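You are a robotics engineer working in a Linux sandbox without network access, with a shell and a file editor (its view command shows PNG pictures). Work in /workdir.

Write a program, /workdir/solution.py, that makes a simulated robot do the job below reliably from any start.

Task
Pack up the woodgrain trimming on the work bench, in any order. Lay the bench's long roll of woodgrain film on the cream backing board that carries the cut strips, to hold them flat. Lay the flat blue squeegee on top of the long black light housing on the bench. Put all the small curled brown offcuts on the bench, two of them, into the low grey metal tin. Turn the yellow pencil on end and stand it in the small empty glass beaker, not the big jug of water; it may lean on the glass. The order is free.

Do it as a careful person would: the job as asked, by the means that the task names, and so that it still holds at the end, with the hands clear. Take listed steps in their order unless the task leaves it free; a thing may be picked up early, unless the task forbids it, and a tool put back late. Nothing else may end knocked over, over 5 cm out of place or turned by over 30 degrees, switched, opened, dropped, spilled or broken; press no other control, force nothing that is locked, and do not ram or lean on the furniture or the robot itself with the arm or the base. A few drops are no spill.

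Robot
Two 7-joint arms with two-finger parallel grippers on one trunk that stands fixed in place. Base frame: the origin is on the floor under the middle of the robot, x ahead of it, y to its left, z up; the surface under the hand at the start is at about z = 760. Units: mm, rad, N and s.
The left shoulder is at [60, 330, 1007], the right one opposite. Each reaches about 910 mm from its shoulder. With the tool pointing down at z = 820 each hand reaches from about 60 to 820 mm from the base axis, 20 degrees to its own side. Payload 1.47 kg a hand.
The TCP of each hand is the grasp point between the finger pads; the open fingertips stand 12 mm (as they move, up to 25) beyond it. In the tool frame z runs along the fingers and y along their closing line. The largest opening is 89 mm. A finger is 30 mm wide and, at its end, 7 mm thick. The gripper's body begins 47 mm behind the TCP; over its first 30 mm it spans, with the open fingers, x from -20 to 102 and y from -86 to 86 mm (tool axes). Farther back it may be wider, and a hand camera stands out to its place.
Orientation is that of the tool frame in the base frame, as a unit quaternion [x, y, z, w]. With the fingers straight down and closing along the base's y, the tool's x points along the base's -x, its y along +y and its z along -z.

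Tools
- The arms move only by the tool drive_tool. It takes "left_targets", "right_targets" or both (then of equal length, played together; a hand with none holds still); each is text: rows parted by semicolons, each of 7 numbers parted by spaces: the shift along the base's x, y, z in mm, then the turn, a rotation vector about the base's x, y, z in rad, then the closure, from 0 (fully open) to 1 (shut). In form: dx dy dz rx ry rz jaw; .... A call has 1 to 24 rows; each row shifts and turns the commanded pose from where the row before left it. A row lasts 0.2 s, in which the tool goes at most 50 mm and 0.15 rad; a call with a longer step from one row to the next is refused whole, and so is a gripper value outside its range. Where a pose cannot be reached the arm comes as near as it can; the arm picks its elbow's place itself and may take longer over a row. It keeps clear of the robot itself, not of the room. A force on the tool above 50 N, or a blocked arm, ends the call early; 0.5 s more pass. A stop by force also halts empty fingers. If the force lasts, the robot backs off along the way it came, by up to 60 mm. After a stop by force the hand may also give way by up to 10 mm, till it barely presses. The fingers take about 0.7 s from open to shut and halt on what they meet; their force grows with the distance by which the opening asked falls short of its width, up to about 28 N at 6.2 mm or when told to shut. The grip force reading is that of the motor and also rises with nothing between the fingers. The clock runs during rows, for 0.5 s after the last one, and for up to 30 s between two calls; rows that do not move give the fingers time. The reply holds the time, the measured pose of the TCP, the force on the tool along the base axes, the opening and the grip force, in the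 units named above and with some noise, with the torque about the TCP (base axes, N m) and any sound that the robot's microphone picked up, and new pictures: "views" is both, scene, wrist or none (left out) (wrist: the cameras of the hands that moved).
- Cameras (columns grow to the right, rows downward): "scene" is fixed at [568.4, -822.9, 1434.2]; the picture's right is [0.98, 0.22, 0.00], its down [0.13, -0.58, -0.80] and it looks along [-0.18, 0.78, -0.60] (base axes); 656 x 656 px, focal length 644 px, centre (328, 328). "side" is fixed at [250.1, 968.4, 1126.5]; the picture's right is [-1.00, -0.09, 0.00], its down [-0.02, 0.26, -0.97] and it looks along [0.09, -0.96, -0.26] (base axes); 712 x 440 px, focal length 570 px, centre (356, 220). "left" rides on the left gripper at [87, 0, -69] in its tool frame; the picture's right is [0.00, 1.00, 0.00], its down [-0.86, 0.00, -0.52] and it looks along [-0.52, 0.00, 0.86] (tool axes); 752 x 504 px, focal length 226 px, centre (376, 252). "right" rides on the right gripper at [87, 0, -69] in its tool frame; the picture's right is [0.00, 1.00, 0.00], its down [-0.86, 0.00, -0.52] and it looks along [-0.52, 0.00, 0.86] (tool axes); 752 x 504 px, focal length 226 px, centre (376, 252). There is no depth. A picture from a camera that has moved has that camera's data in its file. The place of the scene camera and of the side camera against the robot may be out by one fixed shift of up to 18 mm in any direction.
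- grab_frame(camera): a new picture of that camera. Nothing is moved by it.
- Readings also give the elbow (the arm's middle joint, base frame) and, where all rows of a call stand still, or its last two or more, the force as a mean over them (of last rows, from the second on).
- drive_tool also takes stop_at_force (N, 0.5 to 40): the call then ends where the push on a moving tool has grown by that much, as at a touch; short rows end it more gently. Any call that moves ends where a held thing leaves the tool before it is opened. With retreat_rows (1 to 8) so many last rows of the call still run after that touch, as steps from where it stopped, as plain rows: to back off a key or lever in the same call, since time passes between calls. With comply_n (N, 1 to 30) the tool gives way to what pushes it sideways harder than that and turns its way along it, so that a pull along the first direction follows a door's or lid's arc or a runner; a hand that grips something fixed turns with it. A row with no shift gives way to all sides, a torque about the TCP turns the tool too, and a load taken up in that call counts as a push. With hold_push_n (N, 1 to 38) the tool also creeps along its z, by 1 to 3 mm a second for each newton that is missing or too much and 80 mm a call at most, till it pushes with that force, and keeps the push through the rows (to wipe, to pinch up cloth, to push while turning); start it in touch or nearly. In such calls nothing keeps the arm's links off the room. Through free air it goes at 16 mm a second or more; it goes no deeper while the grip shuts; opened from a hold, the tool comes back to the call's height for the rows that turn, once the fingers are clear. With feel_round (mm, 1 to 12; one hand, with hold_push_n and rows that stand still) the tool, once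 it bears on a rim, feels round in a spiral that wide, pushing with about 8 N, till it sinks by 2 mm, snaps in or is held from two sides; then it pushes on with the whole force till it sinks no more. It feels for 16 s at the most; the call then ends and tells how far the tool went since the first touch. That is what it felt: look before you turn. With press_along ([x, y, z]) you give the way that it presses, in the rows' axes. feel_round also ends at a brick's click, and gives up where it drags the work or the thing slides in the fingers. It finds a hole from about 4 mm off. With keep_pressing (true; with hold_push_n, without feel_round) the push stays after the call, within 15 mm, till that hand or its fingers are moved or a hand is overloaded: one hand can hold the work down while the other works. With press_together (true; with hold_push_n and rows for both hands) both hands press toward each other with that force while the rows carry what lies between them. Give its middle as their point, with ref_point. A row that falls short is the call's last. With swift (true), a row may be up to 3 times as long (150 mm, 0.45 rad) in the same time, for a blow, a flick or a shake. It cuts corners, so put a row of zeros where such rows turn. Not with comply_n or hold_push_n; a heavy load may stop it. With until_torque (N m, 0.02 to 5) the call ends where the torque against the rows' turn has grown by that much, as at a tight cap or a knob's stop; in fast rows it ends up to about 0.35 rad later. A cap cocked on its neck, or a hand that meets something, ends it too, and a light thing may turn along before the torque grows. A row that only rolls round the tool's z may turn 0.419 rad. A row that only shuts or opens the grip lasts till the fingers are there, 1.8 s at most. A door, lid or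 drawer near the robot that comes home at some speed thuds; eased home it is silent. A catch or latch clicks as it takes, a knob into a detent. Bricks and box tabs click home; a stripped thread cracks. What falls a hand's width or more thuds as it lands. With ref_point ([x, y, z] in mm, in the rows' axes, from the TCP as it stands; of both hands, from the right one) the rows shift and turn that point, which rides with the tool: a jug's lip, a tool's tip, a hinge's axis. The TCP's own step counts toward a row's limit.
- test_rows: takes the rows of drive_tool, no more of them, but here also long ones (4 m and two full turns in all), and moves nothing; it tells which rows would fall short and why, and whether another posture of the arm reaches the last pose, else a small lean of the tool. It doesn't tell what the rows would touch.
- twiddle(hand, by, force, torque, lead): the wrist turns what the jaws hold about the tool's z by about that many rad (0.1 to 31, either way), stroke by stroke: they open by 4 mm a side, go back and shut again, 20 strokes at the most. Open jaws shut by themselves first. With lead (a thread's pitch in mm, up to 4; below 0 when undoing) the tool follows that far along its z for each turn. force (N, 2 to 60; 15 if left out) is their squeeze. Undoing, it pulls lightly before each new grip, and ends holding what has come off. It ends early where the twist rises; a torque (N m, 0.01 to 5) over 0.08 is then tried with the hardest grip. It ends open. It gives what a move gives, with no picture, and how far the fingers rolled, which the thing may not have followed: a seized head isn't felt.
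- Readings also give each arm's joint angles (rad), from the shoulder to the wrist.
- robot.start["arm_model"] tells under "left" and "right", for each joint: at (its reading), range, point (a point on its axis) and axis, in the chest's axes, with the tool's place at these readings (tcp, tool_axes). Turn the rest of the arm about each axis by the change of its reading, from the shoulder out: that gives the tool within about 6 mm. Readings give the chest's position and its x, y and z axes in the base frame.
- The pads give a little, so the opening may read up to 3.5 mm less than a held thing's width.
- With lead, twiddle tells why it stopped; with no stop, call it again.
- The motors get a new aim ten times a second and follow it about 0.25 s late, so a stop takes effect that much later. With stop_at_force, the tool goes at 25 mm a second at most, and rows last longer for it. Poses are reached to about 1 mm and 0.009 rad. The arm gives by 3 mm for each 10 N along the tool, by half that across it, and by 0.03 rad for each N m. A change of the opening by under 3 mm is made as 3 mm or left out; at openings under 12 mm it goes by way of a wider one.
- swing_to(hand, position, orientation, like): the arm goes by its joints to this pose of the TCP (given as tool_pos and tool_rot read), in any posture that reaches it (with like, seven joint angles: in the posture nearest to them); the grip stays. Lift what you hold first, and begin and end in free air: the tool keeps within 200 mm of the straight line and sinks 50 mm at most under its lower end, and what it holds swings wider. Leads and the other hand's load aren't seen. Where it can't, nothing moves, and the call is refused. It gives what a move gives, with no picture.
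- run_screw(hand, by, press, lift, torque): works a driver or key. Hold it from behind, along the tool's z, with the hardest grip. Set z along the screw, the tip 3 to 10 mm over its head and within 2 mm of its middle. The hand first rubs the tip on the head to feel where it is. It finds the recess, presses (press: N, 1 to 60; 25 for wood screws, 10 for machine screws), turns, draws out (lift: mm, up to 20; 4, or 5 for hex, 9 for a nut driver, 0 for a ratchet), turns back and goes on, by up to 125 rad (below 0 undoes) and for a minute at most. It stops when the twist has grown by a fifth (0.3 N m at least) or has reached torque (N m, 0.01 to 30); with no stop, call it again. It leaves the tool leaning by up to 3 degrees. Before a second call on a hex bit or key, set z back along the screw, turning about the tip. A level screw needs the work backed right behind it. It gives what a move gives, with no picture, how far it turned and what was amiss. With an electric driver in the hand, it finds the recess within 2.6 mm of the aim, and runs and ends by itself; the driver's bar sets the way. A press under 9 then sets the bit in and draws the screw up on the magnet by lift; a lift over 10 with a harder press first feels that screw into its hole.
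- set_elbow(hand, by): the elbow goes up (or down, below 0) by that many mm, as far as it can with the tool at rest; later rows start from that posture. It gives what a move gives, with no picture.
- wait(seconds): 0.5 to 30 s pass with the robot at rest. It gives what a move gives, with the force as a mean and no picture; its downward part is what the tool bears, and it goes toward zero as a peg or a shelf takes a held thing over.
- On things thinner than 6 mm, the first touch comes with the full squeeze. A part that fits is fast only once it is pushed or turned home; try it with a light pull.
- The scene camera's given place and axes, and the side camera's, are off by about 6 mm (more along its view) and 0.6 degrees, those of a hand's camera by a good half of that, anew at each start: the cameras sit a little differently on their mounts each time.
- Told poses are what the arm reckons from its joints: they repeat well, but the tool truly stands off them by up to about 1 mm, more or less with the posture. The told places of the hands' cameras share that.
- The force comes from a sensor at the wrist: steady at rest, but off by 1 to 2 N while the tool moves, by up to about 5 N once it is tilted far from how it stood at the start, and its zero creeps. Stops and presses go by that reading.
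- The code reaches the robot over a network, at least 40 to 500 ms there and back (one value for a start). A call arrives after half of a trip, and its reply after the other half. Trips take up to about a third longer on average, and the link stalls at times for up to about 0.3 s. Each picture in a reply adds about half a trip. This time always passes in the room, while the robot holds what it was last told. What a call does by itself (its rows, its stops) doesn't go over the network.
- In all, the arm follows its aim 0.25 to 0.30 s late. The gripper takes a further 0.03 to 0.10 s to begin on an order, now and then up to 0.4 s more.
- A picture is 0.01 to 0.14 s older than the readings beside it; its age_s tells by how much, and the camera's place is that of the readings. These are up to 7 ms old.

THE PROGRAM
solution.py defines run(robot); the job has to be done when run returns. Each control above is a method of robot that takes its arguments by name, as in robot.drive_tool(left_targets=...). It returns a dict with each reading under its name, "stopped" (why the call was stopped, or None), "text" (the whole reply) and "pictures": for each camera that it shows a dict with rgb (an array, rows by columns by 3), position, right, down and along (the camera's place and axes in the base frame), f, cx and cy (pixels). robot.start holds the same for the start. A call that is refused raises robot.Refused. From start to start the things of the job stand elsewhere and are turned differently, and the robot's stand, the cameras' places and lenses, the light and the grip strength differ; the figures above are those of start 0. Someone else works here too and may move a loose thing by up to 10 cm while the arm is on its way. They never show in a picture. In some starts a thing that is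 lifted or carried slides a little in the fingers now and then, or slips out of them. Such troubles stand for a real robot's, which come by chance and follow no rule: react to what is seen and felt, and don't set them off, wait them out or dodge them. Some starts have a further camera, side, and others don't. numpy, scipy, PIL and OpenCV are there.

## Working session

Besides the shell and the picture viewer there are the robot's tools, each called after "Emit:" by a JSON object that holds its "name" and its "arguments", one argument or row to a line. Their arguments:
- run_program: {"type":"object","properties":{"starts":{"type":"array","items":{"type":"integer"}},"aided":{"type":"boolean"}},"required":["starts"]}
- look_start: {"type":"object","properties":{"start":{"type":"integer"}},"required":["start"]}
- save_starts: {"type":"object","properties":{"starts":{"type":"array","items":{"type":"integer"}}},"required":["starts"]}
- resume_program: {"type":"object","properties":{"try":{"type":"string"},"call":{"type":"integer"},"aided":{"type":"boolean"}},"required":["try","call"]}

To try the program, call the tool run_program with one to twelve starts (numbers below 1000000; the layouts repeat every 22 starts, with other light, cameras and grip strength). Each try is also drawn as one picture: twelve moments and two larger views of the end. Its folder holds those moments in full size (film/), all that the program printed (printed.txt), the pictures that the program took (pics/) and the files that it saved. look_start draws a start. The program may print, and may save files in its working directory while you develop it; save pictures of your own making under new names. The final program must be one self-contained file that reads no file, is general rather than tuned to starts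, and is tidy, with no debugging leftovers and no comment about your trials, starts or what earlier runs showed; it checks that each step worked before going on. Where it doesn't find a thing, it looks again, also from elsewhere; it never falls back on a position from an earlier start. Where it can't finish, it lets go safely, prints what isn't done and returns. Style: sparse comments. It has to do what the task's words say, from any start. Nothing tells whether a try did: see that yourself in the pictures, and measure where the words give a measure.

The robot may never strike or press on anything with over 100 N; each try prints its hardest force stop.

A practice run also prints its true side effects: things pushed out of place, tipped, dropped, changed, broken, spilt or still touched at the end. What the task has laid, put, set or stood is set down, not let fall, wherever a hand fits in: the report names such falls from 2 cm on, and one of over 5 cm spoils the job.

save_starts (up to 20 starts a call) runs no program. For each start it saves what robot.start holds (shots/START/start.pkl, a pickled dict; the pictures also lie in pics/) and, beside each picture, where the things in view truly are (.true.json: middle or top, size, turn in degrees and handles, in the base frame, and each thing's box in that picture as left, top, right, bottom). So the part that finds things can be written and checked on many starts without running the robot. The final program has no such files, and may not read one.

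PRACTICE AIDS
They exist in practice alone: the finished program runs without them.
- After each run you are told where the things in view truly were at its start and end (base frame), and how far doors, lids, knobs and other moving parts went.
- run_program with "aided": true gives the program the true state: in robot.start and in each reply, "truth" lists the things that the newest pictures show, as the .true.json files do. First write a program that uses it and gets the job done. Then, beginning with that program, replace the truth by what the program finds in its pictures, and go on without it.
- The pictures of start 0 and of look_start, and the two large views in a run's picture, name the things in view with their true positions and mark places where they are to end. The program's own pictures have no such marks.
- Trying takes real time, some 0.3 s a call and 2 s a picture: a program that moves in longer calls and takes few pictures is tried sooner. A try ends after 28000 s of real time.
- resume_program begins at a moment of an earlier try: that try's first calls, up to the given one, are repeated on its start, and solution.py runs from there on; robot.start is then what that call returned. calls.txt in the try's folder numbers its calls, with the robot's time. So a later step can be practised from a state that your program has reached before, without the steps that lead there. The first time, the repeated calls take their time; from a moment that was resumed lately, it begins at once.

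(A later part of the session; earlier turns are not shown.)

```bash
cd /workdir/dev; cat mk.sh; wc -l src/*; cat src/a_head.py src/b_view.py
```

```text
cd /workdir/dev/src && cat a_head.py b_view.py b_shape.py b_scene.py c_arm.py d_plan.py e_job.py "$@" > /workdir/solution.py && python -c "import ast;ast.parse(open('/workdir/solution.py').read())" && wc -l /workdir/solution.py
  137 src/a_head.py
   31 src/aided.py
  122 src/b_scene.py
  182 src/b_shape.py
  148 src/b_view.py
  178 src/c_arm.py
  109 src/d_plan.py
  309 src/e_job.py
   29 src/exp1.py
   88 src/hooks.py
 1333 total
"""Pack up the woodgrain trimming: roll, squeegee, two offcuts and the pencil.

Things are found with the hand cameras by fitting their known shapes to colour evidence.
A tool pose is (x, y, z, heading, tilt) in mm and degrees: the heading is where the hand's
camera side points, and a positive tilt leans the fingers that way.
"""
import itertools
from collections import Counter
from dataclasses import dataclass, replace

import cv2
import numpy as np
from scipy.optimize import least_squares
from scipy.spatial.transform import Rotation

BENCH = 760.0
TRAVEL_Z = 1020.0
FULL_GAP = 88.8
PAD_HALF = 14.7

# length, width, height
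SIZE = {
    'board': (560, 160, 4.5),
    'housing': (460, 120, 50),
    'tin': (84, 84, 50),
    'beaker': (71, 71, 95),
    'roll': (450, 42, 42),
    'squeegee': (100, 70, 16),
    'offcut': (32, 17, 17),
    'pencil': (172, 7.5, 7.5),
    'stood': (130, 130, 160),
}
# The room to leave them: the roll has a loose flap, and the beaker has a spout and tips easily.
BULK = {**SIZE, 'roll': (450, 62, 69), 'beaker': (83, 83, 100)}
ROUND = ('tin', 'beaker', 'stood')
HOME = {'squeegee': 'housing', 'roll': 'board', 'offcut': 'tin', 'pencil': 'beaker'}
COUNT = {'squeegee': 1, 'roll': 1, 'offcut': 2, 'pencil': 1}
LONG = ('board', 'housing', 'roll')


class Setback(Exception):
    """A step did not work out; it can be tried again after a new look."""


class Moved(Setback):
    """A thing was found again at another place, so the step needs a new plan."""


def wrap(angle, period=360.0):
    return (angle + period / 2) % period - period / 2


def direction(heading):
    return np.array([np.cos(np.radians(heading)), np.sin(np.radians(heading)), 0.0])


def bearing(vector):
    return np.degrees(np.arctan2(vector[1], vector[0]))


def tool_axes(pose):
    level, up = direction(pose[3]), np.array([0.0, 0.0, 1.0])
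    cos, sin = np.cos(np.radians(pose[4])), np.sin(np.radians(pose[4]))
    x, z = cos * level + sin * up, sin * level - cos * up
    return np.column_stack([x, [level[1], -level[0], 0.0], z])


def pose_for(tool_point, target, heading, tilt):
    """The pose that brings a point of the tool frame to the target."""
    pose = np.array([0.0, 0.0, 0.0, heading, tilt])
    pose[:3] = target - tool_axes(pose) @ tool_point
    return pose


def at_height(pose, z):
    return np.array([pose[0], pose[1], z, pose[3], pose[4]])


def raised(pose, by):
    return at_height(pose, pose[2] + by)


def between(start, end, step, turn):
    change = end - start
    count = max(np.linalg.norm(change[:3]) / step, np.hypot(change[3], change[4]) / turn, 1)
    return np.linspace(start, end, int(np.ceil(count)) + 1)[1:]


def tip_reach(gap):
    return np.interp(gap, [0, 13, 27, 44, 67, 78, 89], [24.6, 25.3, 25.4, 24.0, 19.7, 16.6, 12.6])


@dataclass(eq=False)
class Thing:
    kind: str
    x: float
    y: float
    yaw: float = 0.0
    z: float = BENCH
    spin: float = 0.0
    quality: float = 0.0

    @property
    def foot(self):
        return np.array([self.x, self.y, self.z])

    @property
    def top(self):
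        return self.z + BULK[self.kind][2]

    @property
    def axes(self):
        return np.column_stack([direction(self.yaw), direction(self.yaw + 90), [0, 0, 1]])

    def local(self, points):
        return (points - self.foot) @ self.axes

    def world(self, points):
        return np.asarray(points) @ self.axes.T + self.foot

    def outside(self, points):
        """Level distance of points from the outline, negative inside."""
        length, width, _ = BULK[self.kind]
        flat = np.abs(self.local(points)[..., :2])
        if self.kind in ROUND:
            return np.linalg.norm(flat, axis=-1) - length / 2
        over = flat - [length / 2, width / 2]
        return np.linalg.norm(np.maximum(over, 0), axis=-1) + np.minimum(over.max(axis=-1), 0)

    def distance(self, points):
        side, above = self.outside(points), points[..., 2] - self.top
        return (np.hypot(np.maximum(side, 0), np.maximum(above, 0))
                + np.minimum(np.maximum(side, above), 0))

    def shift_from(self, other):
        turn = 0 if self.kind in ROUND else np.radians(abs(wrap(self.yaw - other.yaw, 180)))
        return np.hypot(self.x - other.x, self.y - other.y) + turn * min(SIZE[self.kind][0] / 2, 60)


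WOOD = (0.26, 0.40)  # about the bench's log ratios of red to green and of green to blue


def ramp(value, low, high):
    return np.clip((value - low) / (high - low), 0, 1)


class View:
    """A picture of a hand camera. Its mount holds the camera's shift and turn from the told place."""

    def __init__(self, picture, mount, hand):
        self.picture, self.mount = picture, mount
        self.told_axes = np.column_stack([picture[key] for key in ('right', 'down', 'along')])
        self.centre = np.array([picture['cx'], picture['cy']]) - 0.5
        self.settle()
        rgb = cv2.GaussianBlur(picture['rgb'].astype(np.float32), (0, 0), 0.7)
        self.log = np.log(rgb + 8)
        self.free = np.ones(rgb.shape[:2], np.uint8)
        for part in hand:
            self.paint(self.free, part, 0)
        self.free = cv2.erode(self.free, np.ones((15, 15), np.uint8))
        self.shows = self.colours()

    def colours(self):
        """For each surface, a map from 0 to 1 of how much the pixels look like it.
        Colours are taken relative to the bench's wood, which cancels the light and the camera's cast."""
        red, green, blue = np.moveaxis(self.log, 2, 0)
        tones = np.dstack([red - green, green - blue, green])
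        sample = tones[::6, ::6][self.free[::6, ::6] > 0]
        wood = np.array([*WOOD, 0])
        for spread in (0.14, 0.07):
            near = (np.linalg.norm(sample[:, :2] - wood[:2], axis=1) < spread) & (sample[:, 2] > 4.3)
            wood = np.median(sample[near], axis=0) if near.sum() > 30 else np.array([*WOOD, 5.0])
        warm, yellow, light = np.moveaxis(tones - wood.astype(np.float32), 2, 0)
        hue, grey = warm - 0.65 * yellow, -1.14 * warm - 1.76 * yellow
        lit = ramp(light, -1.2, -0.8)
        ridge = cv2.morphologyEx(light, cv2.MORPH_BLACKHAT, np.ones((7, 7), np.uint8))
        return {'pale': ramp(grey, 0.15, 0.5) * ramp(grey, 1.6, 1.2) * ramp(light, -0.5, -0.1),
                'teak': ramp(hue, 0.02, 0.07) * ramp(grey, 0.1, -0.1) * lit,
                'brown': ramp(hue, 0.07, 0.17) * ramp(grey, 0.9, 0.5) * lit,
                'warm': ramp(warm, -0.04, 0.08),
                'yellow': ramp(hue, -0.06, -0.22) * ramp(light, -0.9, -0.5),
                'blue': ramp(grey, 1.2, 1.7) * lit,
                'black': ramp(light, -0.6, -1.1),
                'steel': ramp(grey, 0.55, 0.95) * ramp(grey, 1.8, 1.4),
                'rim': ramp(ridge, 0.04, 0.3),
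                'wood': ramp(np.hypot(warm, yellow), 0.16, 0.08) * lit}

    def settle(self):
        self.place = self.picture['position'] + self.told_axes @ self.mount[:3]
        self.axes = self.told_axes @ cv2.Rodrigues(np.radians(self.mount[3:]))[0]

    def project(self, points):
        local = (points - self.place) @ self.axes
        return self.centre + self.picture['f'] * local[..., :2] / np.maximum(local[..., 2:], 5)

    def on_plane(self, pixels, z):
        rays = np.column_stack([(pixels - self.centre) / self.picture['f'], np.ones(len(pixels))]) @ self.axes.T
        return self.place + rays * ((z - self.place[2]) / rays[:, 2])[:, None]

    def paint(self, image, points, value):
        cv2.fillConvexPoly(image, outline(self.project(points)), value, shift=4)

    def from_above(self, image, grid, z):
        """The image as a map of the plane at height z."""
        plane = np.column_stack([[grid.step, 0, 0], [0, grid.step, 0], [*grid.corner, z] - self.place])
        lens = np.array([[self.picture['f'], 0, self.centre[0]], [0, self.picture['f'], self.centre[1]], [0, 0, 1]])
        warp = lens @ self.axes.T @ plane
        flat = cv2.warpPerspective(image, warp, grid.size, flags=cv2.INTER_LINEAR | cv2.WARP_INVERSE_MAP)
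        columns, rows = np.arange(grid.size[0]), np.arange(grid.size[1])[:, None]
        return flat * (warp[2, 0] * columns + warp[2, 1] * rows + warp[2, 2] > 0)


@dataclass
class Grid:
    corner: tuple
    size: tuple
    step: float

    @classmethod
    def over(cls, low, high, step):
        return cls(tuple(low[:2]), tuple(int((high[axis] - low[axis]) / step) + 1 for axis in (0, 1)), step)

    def at(self, cells, z):
        return np.concatenate([cells * self.step + self.corner, np.full((*cells.shape[:-1], 1), z)], axis=-1)

    def points(self, z):
        return self.at(np.dstack(np.meshgrid(*map(np.arange, self.size))), z)

    def blend(self, views, maps, masks, z):
        """The mean of the views' maps on the plane at height z; sharper views count more."""
        points, total, weights = self.points(z), 0, 0.01
        for view, layers, mask in zip(views, maps, masks):
            detail = view.picture['f'] * (view.place[2] - z) / np.square(points - view.place).sum(axis=2)
            weight = np.float32(view.from_above(mask, self, z) * np.minimum(detail, 1) ** 2)
            total = total + np.array([view.from_above(layer, self, z) for layer in cv2.split(layers)]) * weight
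            weights = weights + weight
        return total / weights


def calibrate(views, board=None):
    """Correct the cameras' mounts so that marks on the bench agree between the views."""
    grid = Grid.over((200, -550), (950, 650), 1.5)
    maps, matches = [], []
    for view in views:
        grey = view.from_above(view.log.mean(axis=2), grid, BENCH + 2)
        detail = cv2.GaussianBlur(grey, (0, 0), 1.2) - cv2.GaussianBlur(grey, (0, 0), 6)
        detail /= np.sqrt(cv2.GaussianBlur(detail ** 2, (0, 0), 8) + 0.02 ** 2)
        seen = cv2.erode(view.from_above(view.free, grid, BENCH + 2), np.ones((17, 17), np.uint8))
        maps.append((view, np.clip(128 + 40 * detail, 0, 255).astype(np.uint8), seen))
    for (one, first, seen), (other, second, also_seen) in itertools.combinations(maps, 2):
        marks = cv2.goodFeaturesToTrack(first, 120, 0.05, 12, mask=seen & also_seen, blockSize=9)
        if marks is None:
            continue
        found, good, error = cv2.calcOpticalFlowPyrLK(first, second, marks, None, winSize=(21, 21), maxLevel=2)
        marks, found = marks[:, 0], found[:, 0]
        keep = (good[:, 0] > 0) & (error[:, 0] < 13) & (np.linalg.norm(found - marks, axis=1) < 14)
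        here, there = grid.at(marks[keep], BENCH + 2), grid.at(found[keep], BENCH + 2)
        height = np.where(board.outside(here) < 4, board.top, BENCH) if board else BENCH + 2
        matches.append((one, one.project(here), other, other.project(there), height))
    mounts = list({id(view.mount): view.mount for view in views}.values())

    def misfit(values):
        for mount, value in zip(mounts, values.reshape(-1, 6)):
            mount[:] = value * [3, 3, 3, 0.35, 0.35, 0.35]
        for view in views:
            view.settle()
        gaps = [(one.on_plane(here, z) - other.on_plane(there, z))[:, :2].ravel()
                for one, here, other, there, z in matches]
        return np.concatenate([*gaps, values])

    values = np.zeros(6 * len(mounts))
    for scale in (4.0, 0.8):
        values = least_squares(misfit, values, loss='cauchy', f_scale=scale).x
    misfit(values)


def hand_parts(gap):
    """The two fingers and the gripper's body as point clouds in the tool frame."""
    tip, half = tip_reach(gap), gap / 2
    parts = [[(x, y, z) for x in (-20, 38) for y in (-62, 62) for z in (-47, -60)]]
    for side in (-1, 1):
        for section in ([(half, tip), (half + 7, tip), (half, tip - 55), (half + 15, tip - 45)],
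                        [(half - 4, tip - 50), (half + 22, tip - 42), (30, -60), (half / 2 + 55, -55)]):
            parts.append([(x, side * y, z) for x in (-15, 15) for y, z in section])
    return [np.array(part, float) for part in parts]
```

```bash
cd /workdir/dev; cat src/b_shape.py src/b_scene.py
```

```text
def prism(length, section):
    return np.array([(x, y, z) for x in (-length / 2, length / 2) for y, z in section])


def circle(radius, count):
    return [radius * direction(angle)[:2] for angle in np.arange(count) * 360 / count]


def rod(length, diameter):
    return prism(length, [(y, z + diameter / 2) for y, z in circle(diameter / 2, 12)])


def disc(diameter, z):
    return np.array([(x, y, z) for x, y in circle(diameter / 2, 32)])


def sheet(length, left, right):
    return prism(length, [(left, 4), (right, 4)])


def grown(points, by):
    return np.vstack([points + [x, y, 0] for x, y in circle(by, 8)])


FLAP = np.array([(-1, 22), (12, 24), (31, 46)])

# How each thing looks: convex parts with their surface, drawn in this order.
# A part without a surface, like the margin around the whole, should look unlike the first part.
LOOKS = {
    'board': [('pale', sheet(560, -80, 80)), ('teak', sheet(510, -72.5, -53.5)),
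              ('teak', sheet(536, -43, -21)), ('teak', sheet(510, -9, 13)), ('teak', sheet(430, 26.5, 69.5))],
    'housing': [('black', prism(458, [(-59, 0), (-59, 30), (-36, 50), (36, 50), (59, 30), (59, 0)]))],
    'tin': [('steel', disc(85, 49))],
    'beaker': [('rim', disc(71.5, 93.5)), (None, disc(65.5, 93.5))],
    'roll': [('teak', rod(450, 42)), ('pale', prism(450, FLAP + [0, 21]))],
    'squeegee': [('blue', prism(98, [(-31.5, 0), (-31.5, 11), (31.5, 11), (31.5, 0)]))],
    'offcut': [('brown', rod(31, 17))],
    'pencil': [('yellow', rod(140, 7.5))],
    'stood': [('yellow', grown(np.array([(-17, 0, 22), (48, 0, 138)]), 4))],
}
MARGIN = {'board': 8, 'housing': 10, 'tin': 8, 'beaker': 3.5, 'roll': 10, 'squeegee': 12,
          'offcut': 6, 'pencil': 6, 'stood': 6}
SURROUND = {kind: grown(parts[0][1], MARGIN[kind]) for kind, parts in LOOKS.items()}


def parts_of(thing, eye):
    """The thing's surround and its parts in the base frame, in drawing order for an eye there."""
    parts, surround = LOOKS[thing.kind], SURROUND[thing.kind]
    if thing.kind == 'roll':
        cos, sin = direction(thing.spin)[:2]
        section = FLAP @ [[cos, -sin], [sin, cos]]
        chord, sight = section[-1] - section[0], thing.local(eye)[1:] - [0, 21]
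        backing = chord[0] * sight[1] - chord[1] * sight[0] > 0
        flap = prism(450, section + [0, 21])
        parts = [parts[0], ('pale' if backing else 'teak', flap)][::1 if section[1] @ sight > 0 else -1]
        surround = np.vstack([surround, grown(flap, MARGIN['roll'])])
    return [(surface, thing.world(points)) for surface, points in [(None, surround), *parts]]


def body_of(thing):
    if thing.kind == 'tin':
        return thing.world(np.vstack([disc(88, 0), disc(88, 50)]))
    return grown(np.vstack([points for _, points in parts_of(thing, thing.foot)[1:]]), 3)


def outline(pixels):
    return cv2.convexHull(np.round(16 * pixels).astype(np.int32))


def contrast(sums, counts):
    """From the evidence in the surround and on each surface: how much more the inside looks like the thing."""
    around, first = (sums[index] / (counts[index] + 20) for index in (0, 1))
    return np.sqrt(np.abs(first * sum(sums[1:]) / (sum(counts[1:]) + 20))) - around


def best_of(things):
    return max(things, key=lambda thing: thing.quality)


class Search:
    """Looks for one kind of thing in some views, leaving out what other things hide or explain."""

    def __init__(self, kind, views, hiders, board):
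        self.kind, self.views = kind, views
        self.surfaces = list(dict.fromkeys(surface for surface, _ in LOOKS[kind] if surface))
        self.maps, self.masks = [], []
        for view in views:
            mask = view.free.copy()
            for thing in hiders:
                view.paint(mask, body_of(thing), 0)
            maps = np.dstack([view.shows[surface] for surface in self.surfaces])
            if kind in ('roll', 'offcut'):
                maps *= 1 - self.explained(view, board)
            self.maps.append(maps)
            self.masks.append(mask)

    def explained(self, view, board):
        labels = np.zeros(view.free.shape, np.uint8)
        for surface, points in parts_of(board, view.place)[1:]:
            view.paint(labels, points, 1 + (surface == 'teak'))
        share = {'pale': labels == 1, 'teak': labels == 2, 'brown': 0.3 * (labels == 2)}
        return np.dstack([cv2.dilate(np.float32(share[surface]), np.ones((3, 3))) for surface in self.surfaces])

    def draw(self, labels, parts, origin=0):
        for surface, pixels in parts:
            label = 2 + self.surfaces.index(surface) if surface else 1
            cv2.fillConvexPoly(labels, outline(pixels - origin), label, shift=4)
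        return labels

    def rate(self, thing):
        sums, counts = np.zeros((2, len(self.surfaces) + 1))
        for view, maps, mask in zip(self.views, self.maps, self.masks):
            parts = [(surface, view.project(points)) for surface, points in parts_of(thing, view.place)]
            low = np.maximum(parts[0][1].min(axis=0), 0).astype(int)
            high = np.minimum(parts[0][1].max(axis=0) + 2, mask.shape[::-1]).astype(int)
            if (high <= low).any():
                continue
            box = np.s_[low[1]:high[1], low[0]:high[0]]
            labels = self.draw(np.zeros_like(mask[box]), parts, low) * mask[box]
            for index in range(len(sums)):
                region = (labels == index + 1).view(np.uint8)
                count = cv2.countNonZero(region)
                sums[index] += count * cv2.mean(maps[box], region)[max(index - 1, 0)]
                counts[index] += count
        return contrast(sums, counts)

    def nudged(self, thing, along, across, turn, spin):
        x, y, _ = thing.world([along, across, 0])
        trial = replace(thing, x=x, y=y, yaw=thing.yaw + turn, spin=thing.spin + spin)
        trial.quality = self.rate(trial)
        return trial

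    def polish(self, thing):
        starts = [(0, 0)]
        if self.kind == 'roll':
            starts += itertools.product(range(-24, 25, 6), np.array([-90, -45, -15, 0, 15, 45, 90, 150]) - thing.spin)
        best = best_of(self.nudged(thing, 0, across, 0, spin) for across, spin in starts)
        moves = np.diag([1, 1, np.degrees(2 / SIZE[self.kind][0]), 5])
        moves = moves[:{'tin': 2, 'beaker': 2, 'roll': 4}.get(self.kind, 3)]
        for step in (4, 2, 1):
            for _ in range(8):
                start = best
                for move, sign in itertools.product(moves, (step, -step)):
                    trial = self.nudged(best, *(move * sign))
                    if trial.quality > best.quality + 0.001:
                        best = trial
                if best is start:
                    break
        return best

    def rate_map(self, means, step, yaw, spin):
        """The rating at every place of a map, for one way that the thing may lie."""
        parts = parts_of(Thing(self.kind, 0, 0, yaw, spin=spin), np.array([0, 0, 1e4]))
        parts = [(surface, points[:, :2] / step) for surface, points in parts]
        half = np.ceil(np.abs(parts[0][1]).max(axis=0)).astype(int)
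        labels = self.draw(np.zeros(2 * half[::-1] + 1, np.uint8), parts, -half)
        regions = [np.float32(labels == index + 1) for index in range(len(means) + 1)]
        sums = [cv2.filter2D(mean, -1, region) for mean, region in zip([means[0], *means], regions)]
        return contrast(sums, [region.sum() for region in regions])

    def scan(self, z, low, high, count=3):
        """The best fits on a surface at height z whose middles lie between two corners."""
        length, width, _ = SIZE[self.kind]
        step = 4.0 if length > 400 else 1.5 if self.kind == 'beaker' else 2.0
        border = int((length / 2 + 20) / step)
        grid = Grid.over(low[:2] - border * step, high[:2] + border * step, step)
        means = grid.blend(self.views, self.maps, self.masks, z + LOOKS[self.kind][0][1][:, 2].mean())
        period = 1 if self.kind in ROUND else 180 if len(self.surfaces) == 1 else 360
        turns = list(itertools.product(np.arange(0, period, np.clip(1400 / length, 3, 22.5)),
                                       (0, 75) if self.kind == 'roll' else (0,)))
        scores = np.array([self.rate_map(means, step, *turn)[border:-border, border:-border] for turn in turns])
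        best, found = scores.max(axis=0), []
        for _ in range(count):
            _, _, _, (column, row) = cv2.minMaxLoc(best)
            yaw, spin = turns[scores[:, row, column].argmax()]
            x, y, _ = grid.at(np.array([column, row]) + border, z)
            found.append(Thing(self.kind, x, y, yaw, z, spin))
            ends = np.int32([column, row] + np.outer([-1, 1], direction(yaw)[:2]) * length / 4 / step)
            cv2.line(best, *map(tuple, ends.tolist()), -1, int(max(width / 2, 24) / step))
        return found


# The least quality of fit that counts as a sighting.
SURE = {'board': 0.25, 'housing': 0.45, 'tin': 0.35, 'beaker': 0.2, 'roll': 0.12, 'squeegee': 0.4,
        'offcut': 0.45, 'pencil': 0.35, 'stood': 0.25}
WORKSPACE = Grid.over((120, -640), (980, 760), 5.0)


class Scene:
    """What is known of the bench: the homes, the things still loose and those put away."""

    def __init__(self):
        self.homes, self.loose, self.placed = {}, [], []
        self.set_down = set()
        self.in_tin = 0
        self.bench = self.bare = None

    def others(self, *left_out):
        things = [*self.homes.values(), *self.loose, *self.placed]
        return [thing for thing in things if all(thing is not other for other in left_out)]

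    def search(self, kind, views, *left_out):
        hiders = [thing for thing in self.others(*left_out)
                  if thing.kind in ('tin', 'roll', 'squeegee', 'offcut')]
        return Search(kind, views, hiders, self.homes.get('board'))

    def support(self, thing):
        under = [home.top for home in (self.homes.get('board'), self.homes.get('housing'))
                 if home and thing.kind in HOME and home.outside(thing.foot) < 0]
        return max(under, default=BENCH)

    def find(self, search, guess=None, reach=np.inf):
        """The best sighting on the bench, or None; one at the guessed place needs less proof."""
        kind, middle = search.kind, guess.foot[:2] if guess else np.zeros(2)
        found = search.scan(BENCH, *np.clip([middle - reach, middle + reach], *self.bench))
        if kind == 'squeegee':
            housing = self.homes['housing']
            found += search.scan(housing.top, housing.foot - 230, housing.foot + 230, 1)
        best = best_of(search.polish(replace(thing, z=self.support(thing))) for thing in found)
        if guess:
            kept = search.polish(guess)
            if kept.quality > max(0.75 * SURE[kind], 0.9 * best.quality):
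                return kept
        return best if best.quality > SURE[kind] else None

    def at_home(self, thing):
        home = self.homes[HOME[thing.kind]]
        if thing.kind == 'roll':
            return home.outside(thing.world([(-215, 0, 0), (215, 0, 0)])).max() < -20
        return thing.kind == 'squeegee' and home.outside(thing.foot) < -32

    def file(self, thing):
        done = thing.kind in self.set_down and self.at_home(thing)
        (self.placed if done else self.loose).append(thing)

    def map_bench(self, views):
        wood = WORKSPACE.blend(views, [view.shows['wood'] for view in views], [view.free for view in views], BENCH)[0]
        room = cv2.distanceTransform(np.uint8(cv2.medianBlur(wood, 5) > 0.5), cv2.DIST_L2, 3) * WORKSPACE.step
        _, labels, stats, _ = cv2.connectedComponentsWithStats(np.uint8(room > 10))
        top = WORKSPACE.points(BENCH)[labels == 1 + stats[1:, cv2.CC_STAT_AREA].argmax(), :2]
        self.bench = top.min(axis=0), top.max(axis=0)
        self.bare = WORKSPACE.points(BENCH)[::6, ::6][room[::6, ::6] > 60]

    def read(self, views):
        known = {thing.kind: thing for thing in self.others() if thing.kind != 'offcut'}
        self.homes, self.loose, self.placed = {}, [], []
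        fresh = not any(view.mount.any() for view in views)
        if fresh:
            calibrate(views)
        self.map_bench(views)
        for kind in ('board', 'housing', 'tin', 'beaker'):
            home = self.find(self.search(kind, views), known.get(kind))
            if home is None:
                return
            if kind == 'board' and fresh:
                calibrate(views, home)
                home = self.search(kind, views).polish(home)
            self.homes[kind] = home
        for kind in ('squeegee', 'roll', 'pencil', 'offcut', 'offcut'):
            thing = self.find_stood(views) if kind == 'pencil' else None
            if thing:
                self.placed.append(thing)
            elif thing := self.find(self.search(kind, views), known.get(kind)):
                self.file(thing)

    def find_stood(self, views):
        beaker, search = self.homes['beaker'], self.search('stood', views)
        leans = [Thing('stood', beaker.x, beaker.y, yaw) for yaw in range(0, 360, 6)]
        best = search.polish(max(leans, key=search.rate))
        return best if best.quality > SURE['stood'] else None

    def sight(self, thing, view):
        """The thing as one close view shows it, or None. The ends of a long thing are not in such a view."""
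        seen = self.find(self.search(thing.kind, [view], thing), thing, 130)
        if seen and thing.kind in LONG:
            seen.x, seen.y, _ = seen.world([seen.local(thing.foot)[0], 0, 0])
        return seen

    def brown_in_tin(self, view):
        """How much brown a view from above shows in the tin, in offcuts."""
        tin, opening = self.sight(self.homes['tin'], view), np.zeros_like(view.free)
        if tin is None:
            return 0.0
        view.paint(opening, tin.world(disc(76, 50)), 1)
        floor = Grid.over(tin.foot - 45, tin.foot + 45, 1.0)
        brown = view.from_above(view.shows['warm'] * opening * view.free, floor, BENCH + 14)
        return brown.sum() / np.prod(SIZE['offcut'][:2])

    def spots(self):
        """A bare place on the bench in front of the robot, where one hand can leave a thing for the other."""
        free = [point for point in self.bare if min(thing.outside(point) for thing in self.others()) > 60]
        free.sort(key=lambda point: np.hypot(point[0] - 350, point[1]))
        return [Thing('spot', x, y) for x, y, _ in free[:1]]

    def undone(self):
        done = Counter('pencil' if thing.kind == 'stood' else thing.kind for thing in self.placed)
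        done['offcut'] = self.in_tin
        return list((Counter(COUNT) - done).elements())

    def missing(self):
        """What is neither put away nor seen lying about."""
        return list(Counter(self.undone()) - Counter(thing.kind for thing in self.loose))
```

```bash
cd /workdir/dev; cat src/c_arm.py src/d_plan.py
```

```text
class Arm:
    def __init__(self, robot, name):
        self.robot, self.name = robot, name
        self.side = 1 if name == 'left' else -1
        start = robot.start
        self.shoulder = np.add(start['chest position'], start['arm_model'][name]['point'][1])
        self.mount = np.zeros(6)
        self.gap = FULL_GAP
        self.held = self.slipped = self.picked_at = None
        self.note(start)

    def note(self, reply):
        self.axes = Rotation.from_quat(reply[self.name + '_tool_rot']).as_matrix()
        heading = np.degrees(np.arctan2(self.axes[0, 1], -self.axes[1, 1]))
        tilt = np.degrees(np.arctan2(self.axes[2, 0], -self.axes[2, 2]))
        place = reply[self.name + '_tool_pos']
        wound = self.outward(place) + self.side * np.degrees(reply[self.name + '_joint angles'][6])
        self.pose = np.array([*place, wound + wrap(heading - wound), tilt])
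        self.opening = reply[self.name + '_opening']
        self.force = np.array(reply[self.name + '_ft_force'])
        self.torque = np.array(reply[self.name + '_ft_torque'])

    def outward(self, point):
        return bearing(np.asarray(point)[:2] - self.shoulder[:2])

    def unwound(self, pose):
        """The same pose, with the heading that the last joint can turn to."""
        outward = self.outward(pose)
        return np.array([*pose[:3], outward + wrap(pose[3] - outward), pose[4]])

    def wrist(self, pose):
        along = tool_axes(pose)[:, 2]
        behind = pose[:3] - 247 * along
        out = behind - self.shoulder
        out -= along * (out @ along)
        return behind - 76 * out / max(np.linalg.norm(out), 1e-6)

    def above(self, pose):
        """The pose at travel height, drawn in toward the shoulder as far as the reach needs."""
        high = at_height(pose, TRAVEL_Z)
        high[:3] -= max(np.linalg.norm(self.wrist(high) - self.shoulder) - 590, 0) * direction(self.outward(pose))
        return high

    def strain(self, pose):
        """A cost that grows as the arm nears the ends of its reach or of its last joint."""
        span = np.linalg.norm(self.wrist(pose) - self.shoulder)
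        if not 150 < span < 636:
            return np.inf
        twist = abs(pose[3] - self.outward(pose))
        return (max(span - 600, 0) + max(220 - span, 0)) / 3 + max(twist - 100, 0) / 4

    def rows(self, poses):
        place, axes, rows = self.pose[:3], self.axes, []
        for pose in poses:
            turn = Rotation.from_matrix(tool_axes(pose) @ axes.T).as_rotvec()
            values = [*(pose[:3] - place), *turn, 1 - self.gap / FULL_GAP]
            rows.append(' '.join(f'{value:.5f}' for value in values))
            place, axes = pose[:3], tool_axes(pose)
        return {self.name + '_targets': ';'.join(rows)}

    def reaches(self, path):
        for step in range(60, 400, 20):
            poses = np.vstack([between(a, b, step, step / 5) for a, b in zip([self.pose, *path], path)])
            if len(poses) <= 24:
                break
        try:
            return 'fall short' not in self.robot.test_rows(**self.rows(poses))['text']
        except self.robot.Refused:
            return False

    def drive(self, poses, **options):
        reply = self.robot.drive_tool(**self.rows(poses), **options)
        self.note(reply)
        if self.held and not self.grips(self.held):
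            self.slipped, self.held = self.held, None
            raise Setback(f'the {self.slipped.kind} slipped out of the fingers')
        return reply['stopped']

    def grips(self, hold):
        return self.opening > self.gap + 1 and abs(self.opening - hold.width) < 4.5

    def go(self, *path, step=40):
        for goal in path:
            while True:
                poses = between(self.pose, goal, step, step / 6)
                stopped = self.drive(poses[:24])
                miss = self.pose - poses[:24][-1]
                if stopped or np.linalg.norm(miss[:3]) > 8 or np.abs(miss[3:]).max() > 4:
                    raise Setback(f'the {self.name} arm did not arrive ({stopped})')
                if len(poses) <= 24:
                    break

    def swing(self, pose):
        """Go by the joints, into a posture with the elbow out that suits the whole bench."""
        outward = self.side * np.radians(self.outward(pose))
        out = np.interp(np.linalg.norm(pose[:2] - self.shoulder[:2]), [250, 650], [2.0, 0.7])
        twist = self.side * np.radians(pose[3]) - outward
        like = [-outward - out, 0.7, out * 0.8, 1.8, -0.5, 1.3, twist + 0.3]
        try:
            reply = self.robot.swing_to(
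                hand=self.name, position=pose[:3].tolist(), like=np.clip(like, -3, 3).tolist(),
                orientation=Rotation.from_matrix(tool_axes(pose)).as_quat().tolist())
        except self.robot.Refused:
            return self.go(pose)
        self.note(reply)
        if reply['stopped']:
            raise Setback(f"the {self.name} arm was stopped ({reply['stopped']})")

    def feel(self, goal, force):
        """Go slowly till the goal or a touch; returns how far above the goal it ends."""
        distance = np.linalg.norm(goal[:3] - self.pose[:3])
        self.drive(between(self.pose, goal, max(3, distance / 23), 5), stop_at_force=force)
        return self.pose[2] - goal[2]

    def grip(self, gap):
        self.gap = float(np.clip(gap, 0, FULL_GAP))
        self.drive([self.pose])

    def rest(self):
        self.note(self.robot.wait(seconds=0.5))

    def look(self):
        picture = self.robot.grab_frame(camera=self.name)['pictures'][self.name]
        parts = hand_parts(self.opening) + ([self.held.corners] if self.held else [])
        return View(picture, self.mount, [part @ self.axes.T + self.pose[:3] for part in parts])

    def spheres(self, pose, gap, load=None):
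        """The hand, its wrist and its load as rows of x, y, z and radius."""
        tip = tip_reach(gap)
        parts = [(x, side * (gap / 2 + out), tip - back, radius)
                 for side in (-1, 1) for x in (-11.5, -4, 4, 11.5)
                 for out, back, radius in ((3.5, 3.5, 3.5), (6, 22, 6.5), (7, 40, 8))]
        parts += [(0, side * y, z, radius) for side in (-1, 1)
                  for y, z, radius in ((gap / 3 + 38, -52, 17), (22, -75, 30), (12, -115, 36))]
        parts += [(-40, 0, -104, 28), (87, 0, -72, 24), (55, 0, -108, 18),
                  (0, 0, -155, 45), (0, 0, -205, 55)]
        parts = np.vstack([parts, load]) if load is not None else np.array(parts)
        parts[:, :3] = parts[:, :3] @ tool_axes(pose).T + pose[:3]
        return np.vstack([parts, [*self.wrist(pose), 60]])


def clearance(spheres, things):
    gaps = [(thing.distance(spheres[:, :3]) - spheres[:, 3]).min() for thing in things]
    return min(gaps, default=np.inf)


@dataclass
class Hold:
    """How a thing sits in the hand: its size along and between the fingers, its middle in the
    tool frame, and the tool's tilt at which it lies level."""
    kind: str
    length: float
    width: float
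    height: float
    middle: np.ndarray
    tilt: float

    def point(self, along, up=0.0):
        cos, sin = np.cos(np.radians(self.tilt)), np.sin(np.radians(self.tilt))
        return self.middle + along * np.array([cos, 0, sin]) + up * np.array([sin, 0, -cos])

    @property
    def foot(self):
        return self.point(0, -self.height / 2)

    @property
    def corners(self):
        return np.array([self.point(along * self.length, up * self.height) + [0, across * self.width, 0]
                         for along, across, up in itertools.product((-0.5, 0.5), repeat=3)])

    @property
    def spheres(self):
        ahead, aside = (self.length - self.height) / 2, (self.width - self.height) / 2
        return np.array([[*(self.point(along) + [0, across, 0]), self.height / 2]
                         for along in np.linspace(-ahead, ahead, 2 + int(self.length / 30))
                         for across in {-aside, 0, aside}])


# Ways to take each thing, as (cost, value): the tool's turn from the thing's long axis, its tilt,
# how far behind the middle it grips, and how much wider than the thing the fingers come down.
TURNS = {kind: [(0, 0), (0, 180)] for kind in HOME}
TURNS['offcut'] += [(40, 90), (40, 270)]
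TILTS = {'roll': [(0, 0)],
         'squeegee': [(0, 0), (8, 15), (14, 25), (22, 35), (36, 45)],
         'offcut': [(0, 0), (25, 20), (25, -15)],
         'pencil': [(0, 32), (8, 45), (12, 18)]}
GRIP_POINTS = {'roll': [(0, 0), (20, 20), (20, -20)],
               'squeegee': [(0, 0), (8, 12)],
               'offcut': [(0, 0), (10, 8), (10, -8)],
               'pencil': [(0, 52), (6, 64), (10, 38)]}
PLAYS = {'roll': [(0, 42), (8, 22)],
         'squeegee': [(0, 18.8), (25, 13)],
         'offcut': [(0, 27), (8, 12)],
         'pencil': [(0, 26), (8, 12)]}
TIP_HEIGHT = {'roll': 7.0, 'squeegee': 0.7, 'offcut': 1.5, 'pencil': 0.3}
HOVER = {'roll': 130, 'squeegee': 75, 'offcut': 70, 'pencil': 75}
SQUEEZE = {'roll': 8, 'squeegee': 8, 'offcut': 3, 'pencil': 8}
LET_GO = {'roll': 46, 'squeegee': 18.8, 'offcut': 7, 'pencil': 18}
SET_DOWN_FORCE = {'roll': 10, 'squeegee': 4, 'offcut': 3, 'pencil': 3}
LIFT = {'roll': 45, 'squeegee': 30, 'offcut': 28, 'pencil': 22}
MARGIN_ON_THE_WAY = {'roll': 11, 'squeegee': 16, 'offcut': 11, 'pencil': 11}
PENCIL_LEAN = 16.0


@dataclass
class Grasp:
    arm: Arm
    thing: Thing
    turn: float
    tilt: float
    behind: float
    play: float
    floor: float = 0.0

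    def __post_init__(self):
        self.heading = self.arm.unwound([*self.thing.foot, self.thing.yaw + self.turn, 0])[3]
        length, width, height = SIZE[self.thing.kind]
        self.size = (width, length, height) if self.turn % 180 else (length, width, height)
        self.gap = self.size[1] + self.play
        self.style = self.thing.kind, self.arm.name, self.tilt, round(self.heading / 90)

    @property
    def pose(self):
        """The tool's pose for gripping the thing where it was last seen."""
        thing = self.thing
        heading = self.heading + wrap(thing.yaw + self.turn - self.heading, 180)
        corner = np.array([-np.sign(self.tilt) * PAD_HALF, 0, tip_reach(self.size[1])])
        patch = 2 / np.tan(np.radians(self.tilt)) if self.tilt else 0
        target = thing.foot - (self.behind + patch) * direction(heading)
        target[2] = max(target[2] + TIP_HEIGHT[thing.kind], self.floor)
        return pose_for(corner, target, heading, self.tilt)

    @property
    def hold(self):
        pose, middle = self.pose, self.thing.world([0, 0, self.size[2] / 2])
        return Hold(self.thing.kind, *self.size, (middle - pose[:3]) @ tool_axes(pose), self.tilt)


@dataclass
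class Drop:
    cost: float
    pose: np.ndarray
    hover: np.ndarray


def drops(arm, hold, home, others):
    """Poses from which the held thing can be let go on or in its home, clear of the others."""
    outward = arm.outward(home.foot)
    found = []

    def add(cost, point, target, heading, tilt, rise):
        pose = arm.unwound(pose_for(point, target, heading, tilt))
        hover = raised(pose, rise)
        cost += max(arm.strain(pose), arm.strain(hover))
        if np.isfinite(cost):
            room = clearance(arm.spheres(pose, hold.width + LET_GO[hold.kind], hold.spheres), others)
            if room > 0:
                found.append(Drop(cost + 2 * max(12 - room, 0), pose, hover))

    if home.kind == 'board':
        for flip in (0, 180):
            add(0, hold.foot, home.world([0, 0, SIZE['board'][2]]), home.yaw + flip, hold.tilt, 41)
    elif home.kind == 'housing':
        across = outward + wrap(home.yaw + 90 - outward, 180)
        turns = [(0, across - 90), (0, across + 90), (3, across), (5, outward)]
        for along, (cost, heading) in itertools.product((0, 40, -40, 80, -80, 125, -125), turns):
            target = home.world([along, 0, SIZE['housing'][2]])
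            add(cost + abs(along) / 6, hold.foot, target, heading, hold.tilt, 35)
    elif home.kind == 'tin':
        for tilt, turn in [(8, 0), (15, 0), (22, 0), *((0, turn) for turn in range(-90, 91, 30))]:
            slope = np.tan(np.radians(tilt))
            floor = 5 + 40 * slope
            corner = np.array([-PAD_HALF, 0, tip_reach(hold.width)])
            target = home.foot + [0, 0, floor] + (18 * slope - PAD_HALF) * direction(outward + turn)
            add(tilt + abs(turn) / 30, corner, target, outward + turn, tilt, 68 - floor)
    elif home.kind == 'beaker':
        middle = bearing(np.array([420.0, 60.0]) - home.foot[:2])
        for turn in (0, 25, -25, 50, -50):
            target = home.foot + [0, 0, 5] + 13 * direction(middle + turn)
            tip = hold.point(hold.length / 2)
            add(abs(turn) / 8, tip, target, middle + turn, hold.tilt - 90 + PENCIL_LEAN, 112)
    else:
        for heading in (0, 45, -45, 90, -90):
            add(abs(heading) / 10, hold.foot, home.foot, heading, hold.tilt, 25)
    return sorted(found, key=lambda drop: drop.cost)
```

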